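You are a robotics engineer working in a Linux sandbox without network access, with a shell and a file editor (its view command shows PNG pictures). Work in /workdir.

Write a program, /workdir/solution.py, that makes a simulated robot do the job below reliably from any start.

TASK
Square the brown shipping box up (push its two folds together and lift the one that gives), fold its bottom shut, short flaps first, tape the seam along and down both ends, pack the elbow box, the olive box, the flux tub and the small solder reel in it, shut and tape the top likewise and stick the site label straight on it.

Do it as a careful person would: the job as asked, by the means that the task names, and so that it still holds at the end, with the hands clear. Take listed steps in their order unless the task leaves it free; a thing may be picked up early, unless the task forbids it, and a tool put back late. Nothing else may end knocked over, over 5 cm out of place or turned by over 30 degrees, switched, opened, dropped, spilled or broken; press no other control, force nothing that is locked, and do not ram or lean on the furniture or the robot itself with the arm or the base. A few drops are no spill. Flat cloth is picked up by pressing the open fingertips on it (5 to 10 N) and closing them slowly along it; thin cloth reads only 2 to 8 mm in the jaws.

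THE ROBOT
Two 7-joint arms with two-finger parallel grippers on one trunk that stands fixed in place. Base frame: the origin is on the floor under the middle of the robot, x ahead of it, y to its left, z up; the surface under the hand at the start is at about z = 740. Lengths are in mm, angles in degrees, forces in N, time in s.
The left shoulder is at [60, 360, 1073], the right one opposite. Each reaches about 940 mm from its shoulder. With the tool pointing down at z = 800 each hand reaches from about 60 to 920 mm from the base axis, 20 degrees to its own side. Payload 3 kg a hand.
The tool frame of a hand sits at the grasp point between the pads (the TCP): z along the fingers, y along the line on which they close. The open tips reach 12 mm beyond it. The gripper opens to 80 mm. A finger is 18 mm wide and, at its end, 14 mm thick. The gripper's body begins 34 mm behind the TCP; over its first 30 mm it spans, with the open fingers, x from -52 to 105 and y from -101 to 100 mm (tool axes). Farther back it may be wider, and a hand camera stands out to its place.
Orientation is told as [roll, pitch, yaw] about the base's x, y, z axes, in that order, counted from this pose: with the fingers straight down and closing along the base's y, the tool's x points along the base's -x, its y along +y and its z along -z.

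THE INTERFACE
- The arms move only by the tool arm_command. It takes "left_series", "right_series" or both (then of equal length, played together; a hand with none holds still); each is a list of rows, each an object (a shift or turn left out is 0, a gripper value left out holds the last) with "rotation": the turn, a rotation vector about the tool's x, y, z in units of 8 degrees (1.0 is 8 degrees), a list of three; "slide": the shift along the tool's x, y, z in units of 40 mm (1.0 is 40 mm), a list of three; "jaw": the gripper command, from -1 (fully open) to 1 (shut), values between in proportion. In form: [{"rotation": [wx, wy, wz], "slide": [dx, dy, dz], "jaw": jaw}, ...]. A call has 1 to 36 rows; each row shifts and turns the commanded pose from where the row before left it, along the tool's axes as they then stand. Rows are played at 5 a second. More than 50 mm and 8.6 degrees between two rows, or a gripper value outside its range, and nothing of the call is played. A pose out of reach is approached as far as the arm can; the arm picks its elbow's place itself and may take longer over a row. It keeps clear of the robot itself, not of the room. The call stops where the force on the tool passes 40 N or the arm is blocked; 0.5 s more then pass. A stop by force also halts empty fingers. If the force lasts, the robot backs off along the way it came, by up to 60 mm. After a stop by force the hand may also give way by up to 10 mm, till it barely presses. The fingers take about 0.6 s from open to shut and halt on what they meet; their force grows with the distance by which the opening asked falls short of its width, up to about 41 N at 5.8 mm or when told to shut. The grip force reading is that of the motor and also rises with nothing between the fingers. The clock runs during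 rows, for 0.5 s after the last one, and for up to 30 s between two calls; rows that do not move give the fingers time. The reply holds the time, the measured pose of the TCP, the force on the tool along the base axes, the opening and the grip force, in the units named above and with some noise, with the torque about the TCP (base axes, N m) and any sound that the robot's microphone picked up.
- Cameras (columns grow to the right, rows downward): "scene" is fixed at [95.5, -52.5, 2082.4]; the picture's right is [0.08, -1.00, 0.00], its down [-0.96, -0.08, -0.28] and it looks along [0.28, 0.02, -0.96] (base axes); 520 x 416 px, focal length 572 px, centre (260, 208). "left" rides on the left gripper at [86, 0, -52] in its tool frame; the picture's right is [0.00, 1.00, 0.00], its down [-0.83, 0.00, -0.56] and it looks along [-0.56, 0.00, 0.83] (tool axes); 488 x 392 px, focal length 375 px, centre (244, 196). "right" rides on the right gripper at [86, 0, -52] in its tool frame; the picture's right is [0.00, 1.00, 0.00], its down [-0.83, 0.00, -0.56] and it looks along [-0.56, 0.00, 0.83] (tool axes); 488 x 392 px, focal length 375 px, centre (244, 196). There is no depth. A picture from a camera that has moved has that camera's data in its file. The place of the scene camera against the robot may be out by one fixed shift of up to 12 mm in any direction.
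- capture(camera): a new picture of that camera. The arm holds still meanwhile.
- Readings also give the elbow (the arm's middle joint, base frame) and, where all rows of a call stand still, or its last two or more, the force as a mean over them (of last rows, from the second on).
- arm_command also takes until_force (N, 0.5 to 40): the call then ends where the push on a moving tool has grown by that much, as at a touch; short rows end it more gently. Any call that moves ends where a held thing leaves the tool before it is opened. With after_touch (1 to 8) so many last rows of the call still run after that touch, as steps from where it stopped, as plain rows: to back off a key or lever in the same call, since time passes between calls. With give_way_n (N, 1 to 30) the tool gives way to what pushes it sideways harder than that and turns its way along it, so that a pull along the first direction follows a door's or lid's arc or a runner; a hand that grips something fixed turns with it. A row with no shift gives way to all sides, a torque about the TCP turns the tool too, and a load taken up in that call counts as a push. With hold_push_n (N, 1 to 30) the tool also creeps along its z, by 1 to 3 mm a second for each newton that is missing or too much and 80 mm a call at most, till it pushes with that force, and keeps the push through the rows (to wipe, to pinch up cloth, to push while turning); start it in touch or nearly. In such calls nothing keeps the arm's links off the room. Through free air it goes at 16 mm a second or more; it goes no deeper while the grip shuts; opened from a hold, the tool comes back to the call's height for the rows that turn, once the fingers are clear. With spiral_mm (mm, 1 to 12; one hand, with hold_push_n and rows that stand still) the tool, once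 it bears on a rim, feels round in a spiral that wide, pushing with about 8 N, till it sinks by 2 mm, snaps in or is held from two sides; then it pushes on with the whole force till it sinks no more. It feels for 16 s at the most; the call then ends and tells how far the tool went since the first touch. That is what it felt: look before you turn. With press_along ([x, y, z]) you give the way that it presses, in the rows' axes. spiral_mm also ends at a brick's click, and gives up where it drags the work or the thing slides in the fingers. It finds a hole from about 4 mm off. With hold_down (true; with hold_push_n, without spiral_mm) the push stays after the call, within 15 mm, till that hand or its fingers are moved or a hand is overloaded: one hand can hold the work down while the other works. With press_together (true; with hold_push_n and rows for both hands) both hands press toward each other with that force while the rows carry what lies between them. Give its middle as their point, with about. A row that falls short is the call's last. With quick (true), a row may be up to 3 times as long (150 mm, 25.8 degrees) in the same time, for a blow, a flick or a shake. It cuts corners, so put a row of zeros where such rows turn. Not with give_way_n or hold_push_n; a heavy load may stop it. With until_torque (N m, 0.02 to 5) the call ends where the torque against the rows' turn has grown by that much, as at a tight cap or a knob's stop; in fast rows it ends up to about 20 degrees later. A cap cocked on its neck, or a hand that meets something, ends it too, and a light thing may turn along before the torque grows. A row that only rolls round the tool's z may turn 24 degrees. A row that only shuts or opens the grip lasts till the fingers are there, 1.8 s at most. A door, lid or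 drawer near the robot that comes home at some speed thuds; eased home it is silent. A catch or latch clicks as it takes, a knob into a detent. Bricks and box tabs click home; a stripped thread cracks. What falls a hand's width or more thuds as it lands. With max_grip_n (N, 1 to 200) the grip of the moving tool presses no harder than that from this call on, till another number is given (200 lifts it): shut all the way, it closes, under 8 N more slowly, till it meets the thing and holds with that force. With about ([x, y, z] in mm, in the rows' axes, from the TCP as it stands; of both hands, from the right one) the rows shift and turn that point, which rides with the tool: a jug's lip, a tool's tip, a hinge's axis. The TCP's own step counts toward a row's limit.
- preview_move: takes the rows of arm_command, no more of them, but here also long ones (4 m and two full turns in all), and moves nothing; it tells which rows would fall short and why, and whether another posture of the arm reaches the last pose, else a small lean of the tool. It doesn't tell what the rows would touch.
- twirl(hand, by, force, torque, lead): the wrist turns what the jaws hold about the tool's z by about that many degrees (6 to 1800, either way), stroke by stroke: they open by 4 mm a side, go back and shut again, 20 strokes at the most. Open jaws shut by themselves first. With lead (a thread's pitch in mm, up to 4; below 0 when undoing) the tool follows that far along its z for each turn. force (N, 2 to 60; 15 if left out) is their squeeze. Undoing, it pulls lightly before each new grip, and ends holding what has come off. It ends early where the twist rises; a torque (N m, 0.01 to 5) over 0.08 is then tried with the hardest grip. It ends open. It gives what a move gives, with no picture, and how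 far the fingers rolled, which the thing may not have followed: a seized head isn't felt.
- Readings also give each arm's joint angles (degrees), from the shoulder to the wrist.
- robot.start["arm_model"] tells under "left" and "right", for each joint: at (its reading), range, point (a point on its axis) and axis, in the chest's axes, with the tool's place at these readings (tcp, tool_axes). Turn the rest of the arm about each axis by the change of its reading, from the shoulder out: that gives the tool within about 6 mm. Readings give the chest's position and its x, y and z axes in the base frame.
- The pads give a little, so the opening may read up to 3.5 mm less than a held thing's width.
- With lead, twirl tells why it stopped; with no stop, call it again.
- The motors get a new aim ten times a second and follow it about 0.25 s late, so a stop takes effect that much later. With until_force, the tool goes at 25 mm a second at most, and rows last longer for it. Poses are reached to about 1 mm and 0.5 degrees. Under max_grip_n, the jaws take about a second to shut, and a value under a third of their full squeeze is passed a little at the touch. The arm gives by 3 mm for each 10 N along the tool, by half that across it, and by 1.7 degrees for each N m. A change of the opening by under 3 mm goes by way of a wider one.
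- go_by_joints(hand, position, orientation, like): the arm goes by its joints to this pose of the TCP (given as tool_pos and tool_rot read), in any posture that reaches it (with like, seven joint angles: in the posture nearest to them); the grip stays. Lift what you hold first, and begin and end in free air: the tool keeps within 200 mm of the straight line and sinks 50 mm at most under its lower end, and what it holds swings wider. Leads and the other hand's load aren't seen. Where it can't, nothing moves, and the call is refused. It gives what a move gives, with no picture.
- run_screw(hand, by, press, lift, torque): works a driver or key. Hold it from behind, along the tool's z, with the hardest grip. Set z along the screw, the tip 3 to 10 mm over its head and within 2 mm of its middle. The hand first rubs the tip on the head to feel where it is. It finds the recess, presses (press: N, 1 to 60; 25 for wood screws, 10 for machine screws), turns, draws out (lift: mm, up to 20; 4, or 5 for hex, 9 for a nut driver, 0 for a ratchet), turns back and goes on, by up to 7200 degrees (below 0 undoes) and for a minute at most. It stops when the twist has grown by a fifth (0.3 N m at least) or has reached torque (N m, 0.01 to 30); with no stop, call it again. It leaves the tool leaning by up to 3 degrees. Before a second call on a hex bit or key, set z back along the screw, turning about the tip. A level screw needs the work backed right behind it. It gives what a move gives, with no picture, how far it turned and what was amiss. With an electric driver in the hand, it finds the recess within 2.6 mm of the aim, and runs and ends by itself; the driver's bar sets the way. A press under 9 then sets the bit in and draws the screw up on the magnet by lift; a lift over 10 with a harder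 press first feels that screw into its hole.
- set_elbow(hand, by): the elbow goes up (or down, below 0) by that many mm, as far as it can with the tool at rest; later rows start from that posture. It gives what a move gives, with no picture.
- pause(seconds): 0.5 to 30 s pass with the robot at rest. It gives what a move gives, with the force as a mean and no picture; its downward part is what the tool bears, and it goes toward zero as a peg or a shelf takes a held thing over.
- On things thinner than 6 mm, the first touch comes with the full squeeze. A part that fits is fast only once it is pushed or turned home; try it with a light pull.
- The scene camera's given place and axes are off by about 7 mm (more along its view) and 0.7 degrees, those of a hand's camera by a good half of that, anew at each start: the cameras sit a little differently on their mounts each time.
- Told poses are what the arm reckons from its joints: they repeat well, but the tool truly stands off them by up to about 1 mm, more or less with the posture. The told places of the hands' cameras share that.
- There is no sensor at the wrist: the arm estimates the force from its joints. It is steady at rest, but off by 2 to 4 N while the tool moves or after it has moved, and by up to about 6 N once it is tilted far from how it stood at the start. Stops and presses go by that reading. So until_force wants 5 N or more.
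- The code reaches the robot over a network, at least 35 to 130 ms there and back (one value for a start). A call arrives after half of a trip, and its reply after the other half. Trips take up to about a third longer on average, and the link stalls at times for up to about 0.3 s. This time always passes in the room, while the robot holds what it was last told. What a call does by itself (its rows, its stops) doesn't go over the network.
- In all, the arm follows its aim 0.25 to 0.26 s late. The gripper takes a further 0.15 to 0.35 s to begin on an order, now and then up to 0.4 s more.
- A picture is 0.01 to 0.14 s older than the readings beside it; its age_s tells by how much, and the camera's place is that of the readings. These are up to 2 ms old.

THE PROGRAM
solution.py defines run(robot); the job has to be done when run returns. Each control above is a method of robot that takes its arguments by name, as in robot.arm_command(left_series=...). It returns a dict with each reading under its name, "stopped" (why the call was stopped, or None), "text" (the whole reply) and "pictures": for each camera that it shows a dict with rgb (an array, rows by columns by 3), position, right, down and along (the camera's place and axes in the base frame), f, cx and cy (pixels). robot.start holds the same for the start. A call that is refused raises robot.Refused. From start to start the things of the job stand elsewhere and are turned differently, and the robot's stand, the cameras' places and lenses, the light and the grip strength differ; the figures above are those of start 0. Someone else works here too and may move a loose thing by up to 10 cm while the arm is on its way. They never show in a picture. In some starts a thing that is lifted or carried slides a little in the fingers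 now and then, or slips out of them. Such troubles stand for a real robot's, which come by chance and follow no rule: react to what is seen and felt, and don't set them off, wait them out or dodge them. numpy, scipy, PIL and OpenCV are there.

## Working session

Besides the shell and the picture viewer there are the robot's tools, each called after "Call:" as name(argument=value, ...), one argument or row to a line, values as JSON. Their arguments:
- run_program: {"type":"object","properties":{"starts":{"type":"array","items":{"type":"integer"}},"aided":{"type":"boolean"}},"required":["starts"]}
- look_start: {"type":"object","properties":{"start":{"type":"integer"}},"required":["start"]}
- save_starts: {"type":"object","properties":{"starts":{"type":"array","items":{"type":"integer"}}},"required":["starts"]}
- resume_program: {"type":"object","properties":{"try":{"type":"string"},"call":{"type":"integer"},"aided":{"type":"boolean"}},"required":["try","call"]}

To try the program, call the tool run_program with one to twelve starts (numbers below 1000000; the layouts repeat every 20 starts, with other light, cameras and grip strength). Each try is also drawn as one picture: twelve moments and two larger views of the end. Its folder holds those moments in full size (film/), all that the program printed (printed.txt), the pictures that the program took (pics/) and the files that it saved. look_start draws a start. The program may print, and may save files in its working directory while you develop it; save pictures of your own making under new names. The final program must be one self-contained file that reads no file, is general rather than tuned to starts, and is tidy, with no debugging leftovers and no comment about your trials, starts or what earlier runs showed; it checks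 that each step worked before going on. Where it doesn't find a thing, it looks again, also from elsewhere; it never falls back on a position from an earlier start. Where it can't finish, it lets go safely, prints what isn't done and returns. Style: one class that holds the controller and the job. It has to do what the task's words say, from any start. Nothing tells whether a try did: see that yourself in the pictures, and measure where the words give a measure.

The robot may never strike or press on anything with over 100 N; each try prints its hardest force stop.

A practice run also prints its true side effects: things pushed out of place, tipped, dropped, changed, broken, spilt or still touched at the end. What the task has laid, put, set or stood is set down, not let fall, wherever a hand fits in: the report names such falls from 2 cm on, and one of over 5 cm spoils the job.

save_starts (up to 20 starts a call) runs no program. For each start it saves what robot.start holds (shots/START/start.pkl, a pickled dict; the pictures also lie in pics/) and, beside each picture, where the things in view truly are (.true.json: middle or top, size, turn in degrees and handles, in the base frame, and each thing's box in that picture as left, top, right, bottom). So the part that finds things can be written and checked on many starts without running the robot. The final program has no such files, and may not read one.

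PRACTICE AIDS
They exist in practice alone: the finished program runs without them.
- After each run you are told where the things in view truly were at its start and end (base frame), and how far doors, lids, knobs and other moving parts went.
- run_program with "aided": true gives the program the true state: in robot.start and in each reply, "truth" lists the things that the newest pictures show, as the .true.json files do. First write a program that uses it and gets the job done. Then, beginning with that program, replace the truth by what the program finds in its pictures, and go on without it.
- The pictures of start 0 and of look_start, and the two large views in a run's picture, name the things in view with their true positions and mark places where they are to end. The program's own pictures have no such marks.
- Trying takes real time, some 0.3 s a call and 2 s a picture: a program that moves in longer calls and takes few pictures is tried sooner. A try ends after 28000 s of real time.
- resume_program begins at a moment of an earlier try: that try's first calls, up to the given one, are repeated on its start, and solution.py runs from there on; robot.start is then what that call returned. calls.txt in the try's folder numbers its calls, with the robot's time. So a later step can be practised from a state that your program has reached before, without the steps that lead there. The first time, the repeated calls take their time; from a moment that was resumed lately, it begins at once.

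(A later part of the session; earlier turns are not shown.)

```bash
cd /workdir && cat dev/p2.py dev/p3.py
```

```text
    # ---------------------------------------------------------------- squaring and turning the box

    @staticmethod
    def on_folds(place, opened, lift, squeeze, leans, slope=None):
        """Both hands at the two folds of the tube.

        Its wall creases are opened by an angle, its lower crease is lifted off the table, and its lower
        long wall has a slope (by default the one that keeps the folds level). Once the tube is open, that
        crease stays in one place, since it would jam if it had to slide on the table.
        """
        middle, u, _ = box_frame(place, TABLE + 4 + lift)
        if slope is None:
            slope = math.degrees(math.atan2(SHORT * sind(opened), LONG + SHORT * cosd(opened)))
        left = LONG * (-u * cosd(slope) + UP * sind(slope))
        right = SHORT * (u * cosd(opened - slope) + UP * sind(opened - slope))
        crease = middle + u * np.interp(opened, (30, 85), (-(left + right) @ u / 2, 108))
        inward = squeeze - 3 * sind(min(opened, 90))
        deep = np.interp(opened, (10, 30, 60, 120), (4, 3, 3, -6))
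        return (touching(crease + left + u * inward, tool_axes(u * sind(leans[0]) - UP * cosd(leans[0]), -u),
                         (-9, 0, 10)),
                touching(crease + right - u * inward, tool_axes(-u * sind(leans[1]) - UP * cosd(leans[1]), u),
                         (-9, 0, deep)))

    def find_flat_box(self):
        self.box = self.find('box', 'right', FLAT_BOX, self.box, 480, range(-40, 41, 10))
        return self.box

    def make_room(self):
        """Moves the gun and slides the flat box aside, as far as that is needed for the hands to fit beside it."""
        self.go_home('left')
        self.find_flat_box()
        tray = np.append(np.mean(list(self.items.values()), 0)[:2], self.items['olive box'][2])
        obstacles = self.obstacles() + [(outline(block([-108, 108], [-108, 108], [0]), tray), TRAY_RIM)]
        way = box_frame((0, 0, min(self.box[2], 0)), 0)[1]
        for shift in range(0, 61, 10):
            goal = self.box + way * shift
            if self.clearance(self.on_folds(goal, 2, 0, -5, (0, -8), 0)[0], 50, obstacles) > 3:
                break
        self.lying_place = vec(self.work_place[0], np.clip(goal[1], -240, -130), 0)
        self.elbow_room = np.vstack([outline(block([-136, 136], [-212, 0], [0]), goal),
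                                     outline(block([-105, 105], [-255], [0]), goal),
                                     outline(block([-110, 110], [-260], [0]), self.lying_place)])
        self.ready_gun()
        if shift:
            above = vec(self.box[0], self.box[1], TABLE + 40), turned(UP, self.box[2] + 90) @ FINGERS_DOWN
            self.travel(right=above, gap=50)
            self.attempt(right=[shifted(above, -UP * 30)], step=3, until_force=6)
            pressed = shifted(self.pose('right'), -UP * 2)
            self.move(right=[pressed, shifted(pressed, way * (shift + 3))], step=4)
            self.move(right=[shifted(self.aim['right'], UP * 40)], step=10, pressing=True)

    def square_up(self):
        """Squeezes the flat box open between its folds, overbends its creases and lays it down square."""
        flat = self.find_flat_box()

        def held_flat(lift, squeeze):
            return self.on_folds(flat, 2, lift, squeeze, (0, -8), None if lift else 0)

        def opening(angle):
            place = flat + (self.lying_place - flat) * np.clip((angle - 25) / 55, 0, 1)
            leans = (max(np.interp(angle, (20, 80), (0, 22)), 1.05 * angle - 95),
                     np.interp(angle, (20, 60, 100), (-8, 8, 0)))
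            return self.on_folds(place, angle, np.interp(angle, (10, 45, 80, 100), (45, 25, 20, 2)),
                                 np.interp(angle, (60, 100), (4, 1)), leans)

        beside = held_flat(0, -6)
        self.travel(*(shifted(pose, UP * 110) for pose in beside), gap=50)
        self.move_both([[shifted(pose, UP * 50) for pose in beside]], step=25)
        if not self.attempt(*([pose] for pose in beside), step=4, until_force=10):
            if self.pose('left')[0][2] > beside[0][0][2] + 2.5:
                raise Trouble('the fingers did not get down beside the box')
        self.move_both([held_flat(0, 1.5)], step=4, pressing=True)
        self.move_both([held_flat(45, 1.5), held_flat(45, 3), held_flat(45, 4)], step=10, pressing=True)
        self.move_both([opening(angle) for angle in np.arange(4, 131, 3)], pressing=True)
        self.pause(8)
        laying = ((130, 44, 41, 0), (115, 40, 40, 0), (100, 34, 40, -5), (90, 26, 38, -10), (87, 16, 36, -10),
                  (86, 9, 34, -10), (85, 4, 28, -10))
        self.move_both([self.on_folds(self.lying_place, angle, 1, 2, leans, slope)
                        for angle, slope, *leans in laying], step=10, pressing=True)
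        apart = vec(0, 15, 6)
        self.move([shifted(self.aim['left'], apart), shifted(self.aim['left'], vec(0, 20, 200))],
                  [shifted(self.aim['right'], vec(0, -30, 6)), shifted(self.aim['right'], vec(0, -40, 60))],
                  step=15, pressing=True)
        self.box = self.lying_place
        self.go_home('left')
        self.find_box(carton(1, (0, 0), (0, 0)))

    @staticmethod
    def on_end_walls(quarters, place, angle, lift, half):
        """Both hands at the end walls of the box, which is rolled on by an angle from so many quarter turns."""
        bottom, spot, first, leans, _ = TURNS[quarters]
        corners = np.vstack(carton(quarters, bottom, (0, 0))['brown'])
        corners -= UP * corners[:4, 2].mean()
        roll = turned((0, 1, 0), angle)
        middle, u, v = box_frame(place, TABLE + lift - (corners @ roll.T)[:, 2].min())
        across, _, high = roll @ vec(spot[0], 0, spot[1])
        camera_side = UP * cosd(first - angle) - v * sind(first - angle)
        lean = np.interp(angle, (0, 90), leans)
        return [touching(middle + v * across + UP * high - side * u * half,
                         tool_axes(side * u * cosd(lean) - camera_side * sind(lean), camera_side), (9, 0, 12))
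                for side in (1, -1)]

    def quarter_turn(self, quarters, goal):
        """Clamps the box by its end walls and rolls it a quarter turn away from the robot onto a new place."""
        start, (bottom, *_, gap) = self.box, TURNS[quarters]

        def clamp(angle, lift, half):
            place = start + (goal - start) * np.clip((angle - 15) / 65, 0, 1)
            return self.on_end_walls(quarters, place, angle, lift, half)

        tight = HALF_U - 9
        for hand, pose in zip(HANDS, clamp(0, 220, 170)):
            self.reach(hand, pose, CLAMPING[hand])
        self.move_both([clamp(0, 100, 150), clamp(0, 0, 150)], step=30, gap=gap)
        self.raise_elbow('left', 1310)
        self.move_both([clamp(0, 0, HALF_U + 5)], step=10)
        self.move_both([clamp(0, 0, tight)], step=3, pressing=True)
        self.move_both([clamp(0, 20, tight)] + [clamp(angle, 20, tight) for angle in range(5, 91, 5)],
                       step=20, pressing=True)
        self.move_both([clamp(90, -1, tight)], step=5, pressing=True)
        self.pause(2)
        self.move_both([clamp(90, -1, HALF_U + 4)], step=3, pressing=True)
        self.move_both([clamp(90, 0, 140), clamp(90, 130, 160)], step=25)
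        self.box = goal
        self.go_home()
        self.expect_box(carton(quarters + 1, bottom, (0, 0)), carton(quarters, bottom, (0, 0)))

    def turn_bottom_up(self):
        self.quarter_turn(1, self.work_place)

    def turn_on_its_side(self):
        self.find_box(carton(2, (90, 90), (0, 0)))
        self.quarter_turn(2, self.lying_place)

    def turn_upright(self):
        self.quarter_turn(3, self.work_place)

    # ---------------------------------------------------------------- flaps

    def on_short_flaps(self, rim, angle, lift=0):
        """Both open hands with their inner fingers on the short flaps, their cameras clear of the long ones."""
        middle, u, v = box_frame(self.box, rim - 4)
        radius = np.interp(angle, (0, 15, 90, 105), (75, 72, 36, 34))
        inward = radius * sind(angle) - CARD * cosd(angle) - np.interp(angle, (80, 100), (7, -7))
        height = radius * cosd(angle) + CARD * sind(angle) + lift
        return [touching(middle - side * u * (LONG / 2 - inward) + UP * height,
                         tool_axes(-UP, -v * cosd(12) - side * u * sind(12)), (0, -side * 47, 12)) for side in (1, -1)]

    def on_long_flaps(self, rim, angle, lift=0, inside=False):
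        """Both shut hands on the long flaps, the left one on the near flap."""
        middle, u, v = box_frame(self.box, rim)
        radius = np.interp(angle, (0, 90), (72, 60))
        inward = radius * sind(angle) + (12 if inside else -12 - CARD * cosd(angle))
        height = radius * cosd(angle) + (0 if inside else CARD * sind(angle)) + lift
        return [touching(middle - side * (v * (SHORT / 2 - inward) + u * (45 + lift / 2)) + UP * height,
                         tool_axes(side * u * sind(20) - UP * cosd(20), -side * u), (9, 0, 12)) for side in (1, -1)]

    def fold_flaps(self, rim, long_flaps_at):
        """Overbends the short flaps so that they stay down, then folds the long ones over them."""
        for overbend in (156, 162, 166):
            self.travel(*self.on_short_flaps(rim, -15, 50), gap=80)
            self.move_both([self.on_short_flaps(rim, -15)], step=25)
            self.move_both([self.on_short_flaps(rim, angle) for angle in [*range(0, 150, 15), overbend]],
                           step=15, pressing=True)
            self.pause(10)
            self.move_both([self.on_short_flaps(rim, 125), self.on_short_flaps(rim, 90, 10),
                            self.on_short_flaps(rim, 90, 130)], step=25, pressing=True)
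            first = long_flaps_at - 14
            self.travel(*self.on_long_flaps(rim, first, 50), gap=0)
            self.move_both([self.on_long_flaps(rim, angle) for angle in np.arange(first, 1, 7)], step=20)
            if self.attempt(*zip(*(self.on_long_flaps(rim, angle) for angle in (10, 20, 30, 40))),
                            pressing=True, until_force=15):
                break
            self.move_both([self.on_long_flaps(rim, first), self.on_long_flaps(rim, first, 60)], step=20)
        else:
            raise Trouble('the long flaps catch on the short ones')
        self.move_both([self.on_long_flaps(rim, angle) for angle in (50, 60, 75, 88, 93)], step=15, pressing=True)
        self.pause(10)
        self.move_both([self.on_long_flaps(rim, 60), self.on_long_flaps(rim, 30), self.on_long_flaps(rim, 20, 60)],
                       step=20, pressing=True)
        self.go_home()

    def fold_bottom(self):
        self.fold_flaps(RIM_INVERTED, 0)
        self.expect_box(carton(2, (88, 52), (0, 0)), carton(2, (88, 0), (0, 0)), carton(2, (0, 0), (0, 0)))

    # ---------------------------------------------------------------- taping

    def on_gun_handle(self, tipped, lift=0, reach=GUN_REACH):
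        """The right hand on the handle of the gun, which is tipped up on its roller by an angle.

        The hand starts upright and leans to meet the gun, with which it is in line from GUN_IN_LINE on.
        """
        axes = turned(UP, self.gun[2])
        nose = vec(GUN_ROLLER[0] + ROLLER_RADIUS, GUN_GRIP[1], 0)
        grip = nose + turned((0, 1, 0), tipped) @ vec(-reach - ROLLER_RADIUS, 0, GUN_LEVEL - TABLE)
        lean = np.interp(tipped, (0, GUN_IN_LINE, 90), (0, 90 - GUN_IN_LINE, 0))
        return (vec(self.gun[0], self.gun[1], TABLE + lift) + axes @ grip,
                axes @ turned((0, 1, 0), -lean) @ turned(UP, 180) @ FINGERS_DOWN)

    def carry_gun(self, goal):
        """Moves the lying gun to another place, just clear of the table."""
        def above(place, lift, ahead=0):
            axes = turned(UP, place[2])
            spot = axes @ vec(ahead - 65, GUN_GRIP[1], GUN_LEVEL + lift)
            return vec(place[0], place[1], 0) + spot, axes @ FINGERS_DOWN

        self.travel(right=above(self.gun, 70, 50), height=1000, gap=60)
        self.move(right=[above(self.gun, 40), above(self.gun, 0)], step=10)
        self.grip('right', 0)
        if not 17 < self.opening('right') < 27:
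            raise Trouble('the tape gun was missed')
        self.move(right=[above(self.gun, 4), above(goal, 4), above(goal, 0)], step=10)
        self.gun = goal
        self.grip('right', 60)
        self.move(right=[above(goal, 40), above(goal, 70, 50)], step=25)
        self.find_gun()

    def gun_lies_well(self, place, margin=0):
        """Whether a place for the gun suits the arm that picks it up and leaves room for the work on the box."""
        grip = outline(np.array([GUN_GRIP]), place)[0]
        return (math.dist(grip, SHOULDER['right']) > NEAREST_GRIP + margin and -35 < place[2] < 12
                and all(depth_in(self.elbow_room, point) < -margin for point in outline(GUN_OUTLINE, place)))

    def ready_gun(self):
        """Finds the gun and, unless it lies well, carries it to the nearest free place that does."""
        self.find_gun()
        if self.gun_home is None:
            self.gun_home = self.gun
        if self.gun_lies_well(self.gun):
            return
        covered = outline(GUN_OUTLINE, self.gun)

        def cost(place):
            points = [(x, y, TABLE) for x, y in outline(GUN_OUTLINE, place) if depth_in(covered, (x, y)) < -30]
            table = self.sample(self.view['colours']['table'], np.reshape(points, (-1, 3)))
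            return math.hypot(*(place - self.gun_home)[:2] * (2, 1)) + 40 * np.sum(table < 0)

        places = [vec(self.gun_home[0] + dx, self.gun_home[1] + dy, np.clip(self.gun_home[2], -25, 5))
                  for dx in (-20, 0, 20, 40) for dy in range(0, -200, -10)]
        places = [place for place in places if self.gun_lies_well(place, 10)]
        if not places:
            raise Trouble('there is no room for the tape gun')
        self.carry_gun(min(places, key=cost))

    def take_gun(self):
        """Tips the gun up in a loose grip till it is in line with the fingers, grips it hard and measures it."""
        self.ready_gun()
        self.reach('right', self.on_gun_handle(0, 260, GUN_REACH - 70), ELBOW_WIDE)
        self.move(right=[self.on_gun_handle(0, 70, GUN_REACH - 70)], gap=60)
        self.move(right=[self.on_gun_handle(0)], step=20)
        self.grip('right', 0, 15)
        if not 17 < self.opening('right') < 27:
            raise Trouble('the tape gun was missed')
        self.move(right=[self.on_gun_handle(angle) for angle in np.linspace(0, GUN_IN_LINE, 15)], pressing=True)
        self.grip('right', 0)
        upright = shifted(self.on_gun_handle(90), -110 * box_frame(self.gun, 0)[2])
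        self.move(right=[self.on_gun_handle(GUN_IN_LINE, 15), shifted(upright, UP * 12)], step=25)
        if self.attempt(right=[shifted(upright, -UP * 20)], step=2, until_force=6):
            raise Trouble('the tape gun did not touch the table')
        reach = self.pose('right')[0][2] - TABLE - ROLLER_RADIUS
        self.move(right=[shifted(upright, UP * 60)], step=20)
        self.sight_gun(reach)

    def sight_gun(self, reach=None):
        """Measures by the red core of its roll how the gun sits in the fingers.

        The first time, its reach from the fingers to the roller's axis has to be given.
        """
        view = self.look('right')
        position, axes = self.pose('right')
        self.handle_width = self.opening('right')
        mask = cv2.morphologyEx((view['colours']['red'] > 0).astype(np.uint8), cv2.MORPH_CLOSE, np.ones((3, 3)))
        for border in cv2.findContours(mask, cv2.RETR_EXTERNAL, cv2.CHAIN_APPROX_NONE)[0]:
            left, top, width, height = cv2.boundingRect(border)
            if 95 < width < 190 and 20 < height < 110 and 60 < left < 190 and top > 0:
                break
        else:
            raise Trouble('the tape gun sits askew in the fingers')
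        middle, size, _ = cv2.fitEllipse(border)
        eye = (view['position'] - position) @ axes
        ray = view['axes'] @ np.append(middle - view['middle'], view['focal']) @ axes / max(size)
        core_to_roller = vec(*GUN_ROLLER) - GUN_CORE
        if reach is not None:
            self.core_size = (reach - core_to_roller[0] - eye[2]) / ray[2]
        core = eye + ray * self.core_size
        core[1] = GUN_GRIP[1] - GUN_CORE[1]
        self.gun_in_tool = turned((0, 1, 0), math.degrees(math.atan2(core[0] - GUN_CORE[2], core[2]))) @ GUN_HANGING
        self.roller_in_tool = core + self.gun_in_tool @ core_to_roller

    def put_gun_back(self):
        """Stands the gun on its roller where it came from and lays it down in a loose grip."""
        reach = self.roller_in_tool[2]
        self.travel(right=self.on_gun_handle(GUN_IN_LINE, 25, reach), height=1100)
        self.attempt(right=[self.on_gun_handle(GUN_IN_LINE, -3, reach)], step=4, until_force=6)
        self.grip('right', 0, 15)
        self.move(right=[self.on_gun_handle(angle, 0, reach) for angle in np.linspace(GUN_IN_LINE - 3, 0, 18)])
        self.grip('right', 60)
        self.move(right=[self.on_gun_handle(0, 70, reach - 70)], step=25)

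    def on_roller(self, top, along, height, lean=0, across=0):
        """The right hand that puts the axis of the gun's roller at a place by the box's top."""
        middle, u, v = box_frame(self.box, top)
        nose, back = u * sind(lean) - UP * cosd(lean), -u * cosd(lean) - UP * sind(lean)
        axes = np.column_stack([nose, back, np.cross(nose, back)]) @ self.gun_in_tool.T
        return touching(middle + u * along + UP * height + v * across, axes, self.roller_in_tool)

    def on_seam(self, top, height, back=0):
        """The open left hand with a finger on each long flap, leaning away from where the tape starts."""
        middle, u, v = box_frame(self.box, top + height)
        along = (u * cosd(125) + v * sind(125)) * sind(47) - UP * cosd(47)
        return touching(middle + u * (40 - back / 3) - v * back, tool_axes(along, UP), (-9, 0, 12))

    def on_left_end(self, top, height):
        """The open left hand on the top at its left end, a finger on each side of the tape."""
        middle, u, _ = box_frame(self.box, top + height)
        return touching(middle - u * 85, tool_axes(u * sind(30) - UP * cosd(30), -u), (9, 0, 12))

    def roll(self, top, *places, **options):
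        self.move(right=[self.on_roller(top, *place) for place in places], **options)

    def roller_lift(self):
        """How far the arm has given way upwards at the roller."""
        (position, axes), (aim, aimed_axes) = self.pose('right'), self.aim['right']
        return (position - aim + (axes - aimed_axes) @ self.roller_in_tool)[2]

    def prised(self):
        """The angle by which the gun has tilted in the fingers, as told by how far it has prised them open."""
        return max(self.opening('right') - self.handle_width, 0) / GAP_PER_DEGREE

    def roller_place(self, top, side):
        """Where the roller truly is, along the seam and in height, while it bears on the wall at one side."""
        middle, u, v = box_frame(self.box, top)
        position, axes = self.pose('right')
        tilt = abs(side) * PADS_GIVE + self.prised()
        roller = position + turned(v, -side * tilt) @ axes @ self.roller_in_tool - middle
        return roller @ u, roller[2]

    def bear_on_wall(self, top, side, height, push):
        """Goes to a height on an end wall while pushing so much deeper, and tells whether tape was laid.

        The fingers cannot hold much against the gun's long lever. On the left wall the hand leans to make up
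        for what they yield; on the right wall the gun lies level and is jabbed, so that its own mass helps.
        """
        middle, u, v = box_frame(self.box, top)
        along, now = self.roller_place(top, side)
        if side * along < ROLLER_ON_WALL - 25:
            raise Trouble('the box gives way to the tape gun')
        position, axes = self.aim['right']
        nose, roller = axes @ self.gun_in_tool[:, 0], middle + u * along + UP * now
        lean = END_LEAN if side > 0 else max(3, self.prised() - 6)
        turn = turned(v, math.degrees(math.atan2(nose @ u, -nose[2])) - lean)
        goal = roller + turn @ (position - roller) + UP * (height - now) - side * push * u, turn @ axes
        if side > 0:
            self.move(right=[shifted(goal, u * out) for out in (18, 18, 18, -6, 0)], pressing=True)
        else:
            self.move(right=[goal], step=4, pressing=True)
        return 'rip' in self.heard()

    def stick_on_wall(self, top, side, height, push):
        """Pushes the roller deeper step by step, and tells whether the tape was heard to stick."""
        while self.prised() < MOST_PRISED:
            if self.bear_on_wall(top, side, height, push):
                return True
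        return False

    def start_tape(self, top):
        """Presses the tape on the left wall and rolls it up onto the top, while the left hand holds the flaps shut."""
        wall = -ROLLER_ON_WALL
        self.roll(top, (wall - 15, 0, 3), (wall - 10, -TAIL, 3), step=25)
        self.roll(top, (wall + 8, -TAIL, 3), step=4, pressing=True)
        if not self.stick_on_wall(top, -1, -TAIL, 6):
            raise Trouble('the tape does not stick')
        self.bear_on_wall(top, -1, -28, 5)
        self.stick_on_wall(top, -1, -6, 4)
        wall = max(wall, self.roller_place(top, -1)[0])
        self.roll(top, (wall + 4, -5), (wall + 4, 30), step=8, pressing=True)
        landing = wall + 30 + GUN_REACH * sind(self.prised())
        self.roll(top, (landing, 30), (landing, 24), step=8, pressing=True)
        for height in range(21, 0, -3):
            self.roll(top, (landing, height), step=3, pressing=True)
            if self.roller_lift() > 3:
                break
        else:
            raise Trouble('the tape gun did not get onto the top')
        self.roller_in_tool[2] += self.roller_place(top, 0)[1] - ROLLER_RADIUS - 0.5

    def tape_seam(self, top):
        """Rolls along the seam with the handle about above the roller, so that the push does not tilt the gun."""
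        self.roll(top, (-60, 8, -5), (0, 7.5, -10), (60, 7, -15), step=10, pressing=True)
        if 'rip' not in self.heard():
            raise Trouble('no tape was laid along the seam')
        behind = 60 - self.roller_place(top, -1)[0]
        self.roll(top, (107 + behind, 6, -18), step=10, pressing=True)

    def end_tape(self, top):
        """Rolls the tape over the right edge and down the wall, and cuts it by raising the gun's handle."""
        wall = ROLLER_ON_WALL
        self.roll(top, (112, 7, END_LEAN), step=10, turn=4, pressing=True)
        on_top = self.force('right')[2]
        for beyond in (10, 20):
            self.roll(top, (wall + beyond, 2, END_LEAN), step=4, pressing=True)
            if self.force('right')[2] < on_top - 1:
                break
        else:
            raise Trouble('the tape gun did not get off the top')
        self.stick_on_wall(top, 1, -9, 3)
        self.bear_on_wall(top, 1, -28, 1)
        self.stick_on_wall(top, 1, -TAIL, 2)
        wall = self.roller_place(top, 1)[0]
        self.roll(top, (wall - 8, -TAIL, -41), step=6, turn=3, pressing=True)
        self.roll(top, (wall + 65, -TAIL, -37), step=10, pressing=True)

    def run_tape(self, top):
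        """Rolls the tape up the left wall, along the seam and down the right wall, and cuts it there."""
        ready = self.on_roller(top, 350, 110, 0, 25)
        self.move(right=[(np.append((self.pose('right')[0][:2] + ready[0][:2]) / 2, 1230), self.aim['right'][1]), ready])
        self.travel(left=self.on_seam(top, 70, 110), height=top + 130, gap=80)
        self.swing('left', self.on_seam(top, 70, 110), like=ELBOW_BACK)
        self.move([self.on_seam(top, 45, 110)])
        self.roll(top, (220, 85, -20, 25), (-ROLLER_ON_WALL - 25, 85, -20, 25), (-ROLLER_ON_WALL - 25, 40))
        self.move([self.on_seam(top, 70, 60), self.on_seam(top, 70)], step=30)
        self.move([self.on_seam(top, 20), self.on_seam(top, -8)], step=10)
        self.start_tape(top)
        self.move([self.on_seam(top, 25), self.on_seam(top, 25, 110)], step=20)
        self.tape_seam(top)
        self.move([self.on_seam(top, 60, 150), shifted(self.on_left_end(top, 60), vec(-100, 60, 0)),
                   self.on_left_end(top, 30)])
        self.move([self.on_left_end(top, -6)], step=10)
        self.end_tape(top)
        self.roll(top, (ROLLER_ON_WALL + 120, 20, -20))
        self.move([self.on_left_end(top, 40)], step=20)
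        self.go_home('left')

    def tape_holds(self, top):
        """Looks from both ends whether the tape runs along the whole seam and down both walls."""
        middle, u, v = box_frame(self.box, top)
        seam = [middle + u * along for along in range(-105, 106, 15)]
        along_seam, down_walls = [], []
        for hand, side in zip(HANDS, (-1, 1)):
            axes = tool_axes(-UP * cosd(12) - side * u * sind(12), side * u)
            self.travel(**{hand: touching(middle + side * u * 300 + UP * 200, axes, CAMERA_IN_TOOL)}, gap=80)
            view = self.look(hand)
            points = np.array(seam + [middle + side * u * HALF_U - UP * depth for depth in (12, 22, 32)])
            on, *beside = (self.sample(view['warmth'], points + v * across) for across in (0, -55, 55))
            taped = on - np.mean(beside, 0) > 0.25
            along_seam.append(taped[:len(seam)])
            down_walls.append(taped[len(seam):])
        self.go_home()
        return np.any(along_seam, 0).all() and np.all(down_walls)

    def tape(self, top, shape):
        self.find_box(shape)
        self.take_gun()
        self.run_tape(top)
        self.put_gun_back()
        if not self.tape_holds(top):
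            raise Trouble('the tape does not run the whole way')

    def tape_bottom(self):
        self.tape(TOP_INVERTED, carton(2, (88, 52), (0, 0)))

    def tape_top(self):
        self.tape(TOP_UPRIGHT, carton(0, (90, 90), (88, 52)))

    def return_gun(self):
        """Brings the gun back to its own place, if it had to be moved to be picked up."""
        self.find_gun()
        if math.dist(self.gun[:2], self.gun_home[:2]) > 15 or abs(wrap(self.gun[2] - self.gun_home[2])) > 8:
            self.carry_gun(self.gun_home)
        self.go_home()
```

```bash
cd /workdir && cat dev/p4.py dev/p5.py dev/p9.py dev/harness.py; cat dev/stats.sh
```

```text
    # ---------------------------------------------------------------- packing

    def spread_flaps(self):
        """Bends the long flaps outwards, to make way for the hand."""
        self.travel(*self.on_long_flaps(RIM_UPRIGHT, 10, 50, True), gap=0)
        self.move_both([self.on_long_flaps(RIM_UPRIGHT, angle, 0, True) for angle in (10, 0, -15, -30, -45)], step=15)
        self.pause(5)
        self.move_both([self.on_long_flaps(RIM_UPRIGHT, 0, 0, True), self.on_long_flaps(RIM_UPRIGHT, 0, 60, True)],
                       step=20)
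        self.find_open_box()

    def find_open_box(self):
        self.go_home()
        self.find_box(carton(0, (90, 90), (0, SPREAD)))
        self.go_home('right')

    def grasp(self, name, offset):
        """The pose and opening for taking an item that leave the hand most room, and the width gripped."""
        length, width, height = ITEMS[name][:3]
        place = self.items[name]
        obstacles = self.obstacles(but=name)
        obstacles.append((outline(block([-120, 120], [-HALF_U, HALF_U], [0]), self.box), RIM_UPRIGHT + FLAP))
        options = []
        for turn in range(0, 360, 15 if length == width else 90 if length < 60 else 180):
            yaw = wrap(place[2] + turn + 90) - 90
            across = width if turn % 180 == 0 else length
            for depth in (21, 16, 12):
                top = vec(place[0], place[1], TRAY_FLOOR + height)
                pose = touching(top, turned(UP, yaw) @ FINGERS_DOWN, (offset, 0, 12 - depth))
                room = self.clearance(pose, across + 20, obstacles)
                merit = min(room, 10) + depth / 3 - abs(yaw + 70) / 100 - 20 * (not -235 < yaw < 50)
                options.append((merit, len(options), pose, across))
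        return max(options)[2:]

    @staticmethod
    def over_item(pose, lift):
        """The left hand above its grasp; close to the shoulder it leans outwards, which the elbow needs."""
        outwards = np.append(pose[0][:2] - SHOULDER['left'], 0)
        distance = np.linalg.norm(outwards)
        lean = np.clip((370 - distance) / 5, 0, 16) * min(lift / 50, 1)
        return pose[0] + UP * lift, turned(np.cross(UP, outwards / distance), lean) @ pose[1]

    def pick(self, name, offset):
        """Takes an item with its middle so far from the fingers' line, and returns the pose and the width gripped."""
        for _ in range(3):
            self.find_item(name)
            pose, width = self.grasp(name, offset)
            self.travel(left=self.over_item(pose, 110), height=1000, gap=80)
            if self.still_there('left', item_top(name), self.items[name], range(0, 360, 15)):
                break
        self.move([self.over_item(pose, 35)], step=25, gap=width + 20)
        if not self.attempt([pose], step=5, until_force=8):
            raise Trouble(f'the fingers came down on the {name}')
        self.grip('left', 0, 30)
        if abs(self.opening('left') - width) > 6:
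            raise Trouble(f'the {name} was missed')
        self.move([self.over_item(pose, 50)], step=20)
        return pose, width

    def pack(self, name):
        across, base = ITEMS[name][4:]
        hand_across = across if base else np.clip(across, -26, 26)
        pose, width = self.pick(name, -abs(across - hand_across))
        level = TABLE + CARD + (ITEMS[base][2] if base else 0)
        middle, _, v = box_frame(self.box, pose[0][2] + level - TRAY_FLOOR)
        goal = middle + v * hand_across, tool_axes(-UP, -v * np.sign(across))
        self.travel(left=shifted(goal, UP * (RIM_UPRIGHT + FLAP + 15 - level)), height=pose[0][2] + 205)
        self.move([shifted(goal, UP * 25)], step=20)
        if self.attempt([shifted(goal, -UP * 10)], step=2, until_force=6):
            raise Trouble(f'the {name} found nothing to stand on')
        if self.pose('left')[0][2] > goal[0][2] + 18:
            raise Trouble(f'the {name} did not get down into the box')
        self.grip('left', width + 18)
        self.move([shifted(goal, UP * 60), shifted(goal, UP * (RIM_UPRIGHT + FLAP - level))], step=30)
        del self.items[name]

    def fold_top(self):
        self.find_open_box()
        self.fold_flaps(RIM_UPRIGHT, SPREAD)
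        self.expect_box(*(carton(0, (90, 90), flaps) for flaps in ((88, 52), (88, 0), (0, 0))))

    # ---------------------------------------------------------------- labelling

    def on_label(self, back, up):
        """The right hand, one finger above the other, at the end of the label that juts out of the feeder."""
        middle, u, v = box_frame(self.label, LABEL_LEVEL + up)
        return touching(middle + v * (17 - LABEL_LENGTH / 2 - back),
                        tool_axes(v * cosd(35) - UP * sind(35), -u), (0, 0, 12))

    def laying_label(self, slope, tilt, free_length, back=0, up=0):
        """The right hand with the label, which slopes down to where its far end belongs on the near flap."""
        middle, u, v = box_frame(self.box, TOP_UPRIGHT + 2 + up)
        far_end = middle + v * LABEL_ACROSS + u * (LABEL_LENGTH / 2 + 5 - back)
        return touching(far_end + free_length * (UP * sind(slope) - u * cosd(slope)),
                        tool_axes(u * cosd(tilt) - UP * sind(tilt), v), (0, 0, 12))

    def stick_label(self):
        """Peels the label off the feeder and lays it on the near flap, far end first."""
        self.go_home()
        self.find_box(carton(0, (90, 90), (90, 90)))
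        self.go_home('right')
        self.label = self.find('label', 'left', LABEL_ON_FEEDER, self.label, 330, range(-40, 41, 10), 12)
        self.travel(left=(vec(*HOME['left']) + (-50, 180, 0), FINGERS_DOWN))
        self.travel(right=(vec(520, -100, 1100), FINGERS_DOWN), gap=30)
        self.swing('right', (vec(520, -50, 1080), self.on_label(0, 0)[1]), like=REACHING_AHEAD)
        self.move(right=[self.on_label(40, 150), self.on_label(40, 30)], step=30)
        self.move(right=[self.on_label(25, 2), self.on_label(0, 2), self.on_label(-2, 11)], step=8)
        self.grip('right', 0)
        self.move(right=[self.on_label(0, 30), self.on_label(5, 60), self.on_label(20, 110)], step=5)
        self.travel(right=self.laying_label(44, 35, 97, up=25), height=980)
        arc = ((44, 35, 97), (36, 40, 96), (28, 45, 95), (20, 50, 95), (13, 54, 94), (8, 56, 93))
        self.move(right=[self.laying_label(*stage) for stage in arc], step=3, turn=2)
        self.move(right=[self.laying_label(*arc[-1], -4, 4)], step=4, gap=12)
        self.pause(0.5)
        self.move(right=[self.laying_label(*arc[-1], *away) for away in ((10, 8), (25, 15), (45, 40))], step=4)
        self.press_label(self.check_label())

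    def check_label(self):
        middle, _, v = box_frame(self.box, TOP_UPRIGHT)
        expected = middle + v * LABEL_ACROSS
        self.travel(right=self.viewpoint('right', expected, 330), gap=42)
        place, match = self.fit(self.look('right'), label_sheet(TOP_UPRIGHT), (*expected[:2], self.box[2] + 90))
        if match < 0.5:
            raise Trouble('the label is not on the box')
        return place - (0, 0, 90)

    def press_label(self, place):
        """Presses the label down with both fingertips, spot by spot."""
        middle, u, v = box_frame(place, TOP_UPRIGHT + 12)
        axes = tool_axes(-UP, -v)
        self.travel(right=(middle + UP * 12, axes), gap=42)
        self.attempt(right=[(middle - UP * 8, axes)], step=2, until_force=6)
        middle[2] = self.pose('right')[0][2]
        for across in (0, -24, 24):
            spots = [middle + v * across + u * along for along in (21, 7, -7, -21)]
            self.move(right=[(middle + UP * 6, axes)] + [(spot + UP * height, axes) for spot in spots
                                                         for height in (6, 3, 1, -1, -3, -5, -5, -5, 6, 6)], step=25)
        self.move(right=[shifted(self.aim['right'], UP * 60)])
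        self.check_label()

    # ---------------------------------------------------------------- the job

    def steps(self):
        return [('find the things', self.survey),
                ('make room', self.make_room),
                ('square the box up', self.square_up),
                ('turn its bottom up', self.turn_bottom_up),
                ('fold its bottom shut', self.fold_bottom),
                ('tape its bottom', self.tape_bottom),
                ('turn it on its side', self.turn_on_its_side),
                ('turn it upright', self.turn_upright),
                ('spread its flaps', self.spread_flaps),
                *((f'pack the {name}', lambda name=name: self.pack(name)) for name in ITEMS),
                ('fold its top shut', self.fold_top),
                ('tape its top', self.tape_top),
                ('stick the label on', self.stick_label),
                ('return the tape gun', self.return_gun)]

    def work(self):
        steps = self.steps()
        for number, (_, step) in enumerate(steps):
            try:
                step()
            except (Trouble, self.robot.Refused) as trouble:
                print(f'Stopped: {trouble}. Not done:', ', '.join(name for name, _ in steps[number:]))
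                return


def run(robot):
    Packer(robot).work()

# ======== development harness ========
import pickle, base64, sys, traceback
np.set_printoptions(suppress=True, precision=1, linewidth=200)
class Counted:
    def __init__(s, r): s.r = r; s.n = 0; s.start = r.start; s.Refused = r.Refused
    def __getattr__(s, k):
        def f(**kw):
            s.n += 1; return getattr(s.r, k)(**kw)
        return f
class Dev(Packer):
    truth = {}
    def where(s): return [f'{f.name}:{f.lineno}' for f in traceback.extract_stack() if f.name not in ('where', 'roll', 'attempt', 'move', 'move_both', 'note', 'log')][-1]
    def log(s, *a): print(f'[{s.robot.n} {s.where()}]', *a)
    def note(s, reply):
        super().note(reply)
        for l in reply['text'].splitlines():
            if (l.startswith('heard') and 'rip' not in l) or 'leant' in l or 'out of reach' in l: s.log(l[:260])
        if reply.get('stopped'): s.log('STOP', reply['stopped'].replace('the force on the tool changed by as much as was asked; the commanded pose now l', 'touch#').split('#')[0][:110], s.pose('left')[0], s.pose('right')[0])
        for h in HANDS:
            q = np.array(reply.get(h + '_joint angles', [0, 0, 0, 90, 0, 90, 0]))
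            m = np.minimum(q - vec(-164, -99, -164, 6, -164, -33, -209), vec(164, 99, 164, 174, 164, 179, 119) - q).min()
            if m < 8 and np.abs(q - getattr(s, 'q' + h, 0)).max() > 8: s.log('LIMIT', h, q); setattr(s, 'q' + h, q)
        if 'out of reach' in reply['text'] or VERBOSE > 1: s.log(*[vec(*reply[h + k]).round().astype(int) for h in HANDS for k in ('_tool_pos', '_joint angles', '_elbow')])
        return reply
    def attempt(s, *a, **k):
        r = super().attempt(*a, **k)
        if k.get('pressing') and VERBOSE and 'tape' not in s.where() and 'wall' not in s.where(): s.log('F', s.force('left'), s.force('right'), s.opening('left'), s.opening('right'))
        return r
    def swing(s, h, *a, **k):
        q = vec(*s.readings[h + '_joint angles']); super().swing(h, *a, **k); s.log('swing', h, q.round(), vec(*s.readings[h + '_joint angles']).round())
    def capture(s, hand):
        r = s.robot.capture(camera=hand); s.truth = {t['name'].replace('brown shipping ', ''): t for t in r.get('truth') or []}
        return r['pictures'][hand]
    def find(s, name, *a, **k):
        p = super().find(name, *a, **k); T = s.truth
        ang = ' '.join(''.join(w[0] for w in k.split()[1:]) + '=%.0f' % v['now'] for k, v in sorted(T.items()) if 'now' in v and abs(v['now']) > 0.6) if name == 'box' else ''
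        t = T.get({'box': 'box inside', 'label': 'site label', 'tape gun': 'red tape gun'}.get(name, name), {})
        print(f'[{s.robot.n}] found', name, p, 'true', t.get('top', t.get('centre')), t.get('yaw'), ang); return p
    def sight_gun(s, reach=None):
        super().sight_gun(reach); s.log('gun reach', reach and round(reach, 1), s.roller_in_tool, 'grip', s.readings['right_finger_force'])
    def still_there(s, *a):
        r = super().still_there(*a)
        if not r: s.log('MOVED')
        return r
    def check_label(s):
        r = super().check_label(); s.log('label', r, s.box, s.truth.get('site label')); return r
    def roll(s, top, *places, **k):
        super().roll(top, *places, **k)
        position, axes = s.pose('right'); m, u, v = box_frame(s.box, top); q = position + axes @ s.roller_in_tool - m
        s.log('roller', vec(*places[-1]), vec(q @ u, q[2], q @ v), s.opening('right'), s.force('right'), s.force('left'), s.heard()[7:])
    def bear_on_wall(s, top, side, *a):
        r = super().bear_on_wall(top, side, *a); s.log('   wall', a, vec(*s.roller_place(top, side)), 'pry %.1f' % s.prised(), s.force('right'), s.heard()[7:]); return r
    def work(s):
        steps = s.steps(); first = 0
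        if STATE:
            first, s.robot.n, state = pickle.loads(base64.b64decode(STATE)); s.__dict__.update(state)
        for i, (name, step) in list(enumerate(steps + [('end', None)]))[first:]:
            state = {k: v for k, v in s.__dict__.items() if k not in ('robot', 'readings', 'truth', 'view')}
            pickle.dump((i, s.robot.n, state), open(f'state{i}.pkl', 'wb'))
            if step is None or i > LAST: print('DONE'); break
            print(f'== {i} {name} (call {s.robot.n})')
            try: step()
            except (Trouble, s.robot.Refused) as e:
                print('TROUBLE', name, e, [f'{f.name}:{f.lineno}' for f in traceback.extract_tb(e.__traceback__)][1:-1]); return
            if i == 0: print('box', s.box, 'gun', s.gun, 'label', s.label, 'work', s.work_place, 'mount', *s.mount_error.values())
import builtins
LOG = open('log.txt', 'w')
def print(*a):
    builtins.print(*a, file=LOG, flush=True)
    if str(a[0]).startswith(('TROUBLE', 'DONE')): builtins.print(*a)
def run(robot):
    Dev(Counted(robot)).work()
#!/bin/bash
# wall-phase digest of a run
for f in "$@"; do echo "-- $f $(grep -m1 -o 'grip [0-9.]*' $f/log.txt)"; awk '/wall \(/{ n++; if ($0 ~ /rip|snap/) { sub(/.*wall \(/,"("); print "   n=" n, $0; n=0 } next } /snap|TROUBLE|STOP.*limit|leant|out of reach|LIMIT/ {print substr($0,1,150)} /start_tape.*rip/ {print "   landed rip"}' $f/log.txt | sed 's/  */ /g'; done
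```

```bash
cd /workdir && ls runs | tail -20; dev/stats.sh runs/088_start*; tail -5 runs/088_start3/log.txt
```

```text
084_start5
085_start0
085_start1
085_start17
085_start3
085_start5
085_start7
086_start0
086_start11
086_start14
086_start3
086_start4
086_start5
086_start6
086_start7
087_start7
088_start3
088_start4
088_start5
088_start7
-- runs/088_start3 grip 25.0
 n=9 (-45.0, 6) [-137.1 -45.4] pry 10.0 [ 0.9 4.2 -4.9] rip
 n=1 (-28, 5) [-138.4 -27.2] pry 11.1 [ 1.1 3.7 -6.7] rip
 n=1 (-6, 4) [-136.7 -5.9] pry 11.7 [-0.2 3.9 -7.5] rip
 landed rip
[109 end_tape:971] roller [146.1 2. -82. ] [148.4 -6. -0.7] 22.1 [ 2.4 -2.4 -6.4] [-0.5 2.1 9.8] snap, rip
 n=3 (-9, 3) [141.3 -9.2] pry 0.8 [ 3.2 -0.3 -9.2] rip
 n=1 (-28, 1) [143.8 -39. ] pry 3.6 [ 2.7 -0.1 -5.3] rip
 n=1 (-45.0, 2) [143.7 -50. ] pry 4.7 [ 2.7 -1.6 -6.8] rip
[116 end_tape:981] heard: snap
[116 end_tape:981] roller [208.7 -45. -37. ] [208.7 -45.3 -0.8] 23.9 [ 2.1 3. -6.6] [-2. 4.6 9.7] snap
-- runs/088_start4 grip 30.6
 n=4 (-45.0, 6) [-136.9 -45.8] pry 3.3 [-0.9 3.5 -6.5] rip
 n=1 (-28, 5) [-136.2 -27.8] pry 4.2 [ 0.6 4.4 -4.8] rip
 n=1 (-6, 4) [-136.6 -6.3] pry 5.0 [-0.9 4.3 -4.7] rip
 landed rip
 n=2 (-9, 3) [145.4 -11.1] pry 0.6 [ 2.5 0. -4.7] rip
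 n=2 (-45.0, 2) [142.8 -45.5] pry 0.8 [ 1.5 -0.1 -3.4] rip
[110 end_tape:981] heard: snap
[110 end_tape:981] roller [207.8 -45. -37. ] [208.7 -43.3 1.2] 23.1 [ 0.4 -0.5 -4.6] [-1.2 -1.9 13.6] snap
-- runs/088_start5 grip 25.6
 n=8 (-45.0, 6) [-140.9 -45. ] pry 8.9 [-0.2 3.9 -4.2] rip
 n=1 (-28, 5) [-140.4 -28. ] pry 10.0 [ 0.7 3.5 -5. ] rip
 n=1 (-6, 4) [-139.5 -6.3] pry 10.8 [ 0.1 4.5 -4.9] rip
 landed rip
[108 end_tape:971] roller [146.1 2. -82. ] [146.1 0.4 -1. ] 21.8 [-5.8 -0.8 -4.2] [ 1.2 1.6 10.9] snap, rip
 n=2 (-9, 3) [142.3 -8.2] pry 0.0 [-3.9 0.5 -3.2] rip
 n=5 (-45.0, 2) [141.1 -49.9] pry 5.6 [-6.2 -1.1 -3.2] rip
[117 end_tape:981] heard: snap
[117 end_tape:981] roller [206.1 -45. -37. ] [205.8 -45.1 -0.3] 23.8 [-3.3 -1.1 -3.6] [ 1.9 0.9 12. ] snap
-- runs/088_start7 grip 24.1
 n=11 (-45.0, 6) [-141.4 -45. ] pry 13.6 [ 2.7 5. -6.7] rip
 n=1 (-28, 5) [-139.8 -27.7] pry 14.2 [ 3. 4.7 -6.3] rip
 n=1 (-6, 4) [-140.6 -5.6] pry 15.3 [ 2.4 5.3 -5.2] rip
 landed rip
[109 end_tape:971] roller [146.1 2. -82. ] [149.9 -5.4 -0.5] 22.0 [ 3. 0.3 -5.6] [-0.8 1. 14.5] snap, rip
 n=2 (-9, 3) [145.3 -8.3] pry 0.8 [ 2.8 0.1 -5.7] rip
 n=9 (-45.0, 2) [145.3 -47.8] pry 10.0 [ 3.9 0.2 -3.4] rip
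[122 end_tape:981] heard: snap
[122 end_tape:981] roller [210.3 -45. -37. ] [212.1 -43.1 -1.9] 25.5 [ 1.2 2.6 -5.1] [-1.1 0.9 14.9] snap
[116 end_tape:981] heard: snap
[116 end_tape:981] roller [208.7 -45.  -37. ] [208.7 -45.3  -0.8] 23.9 [ 2.1  3.  -6.6] [-2.   4.6  9.7] snap
[117 run_tape:1000] roller [256.1  20.  -20. ] [255.7  19.8  -0.8] 23.5 [ 0.6 -0.9 -7.1] [-1.6  2.7  8.2] 
[121 put_gun_back:864] STOP stopped in row 7 (right hand): touch [ 449.6  300.3 1149.6] [ 596.1 -607.9 1016.1]
DONE
```

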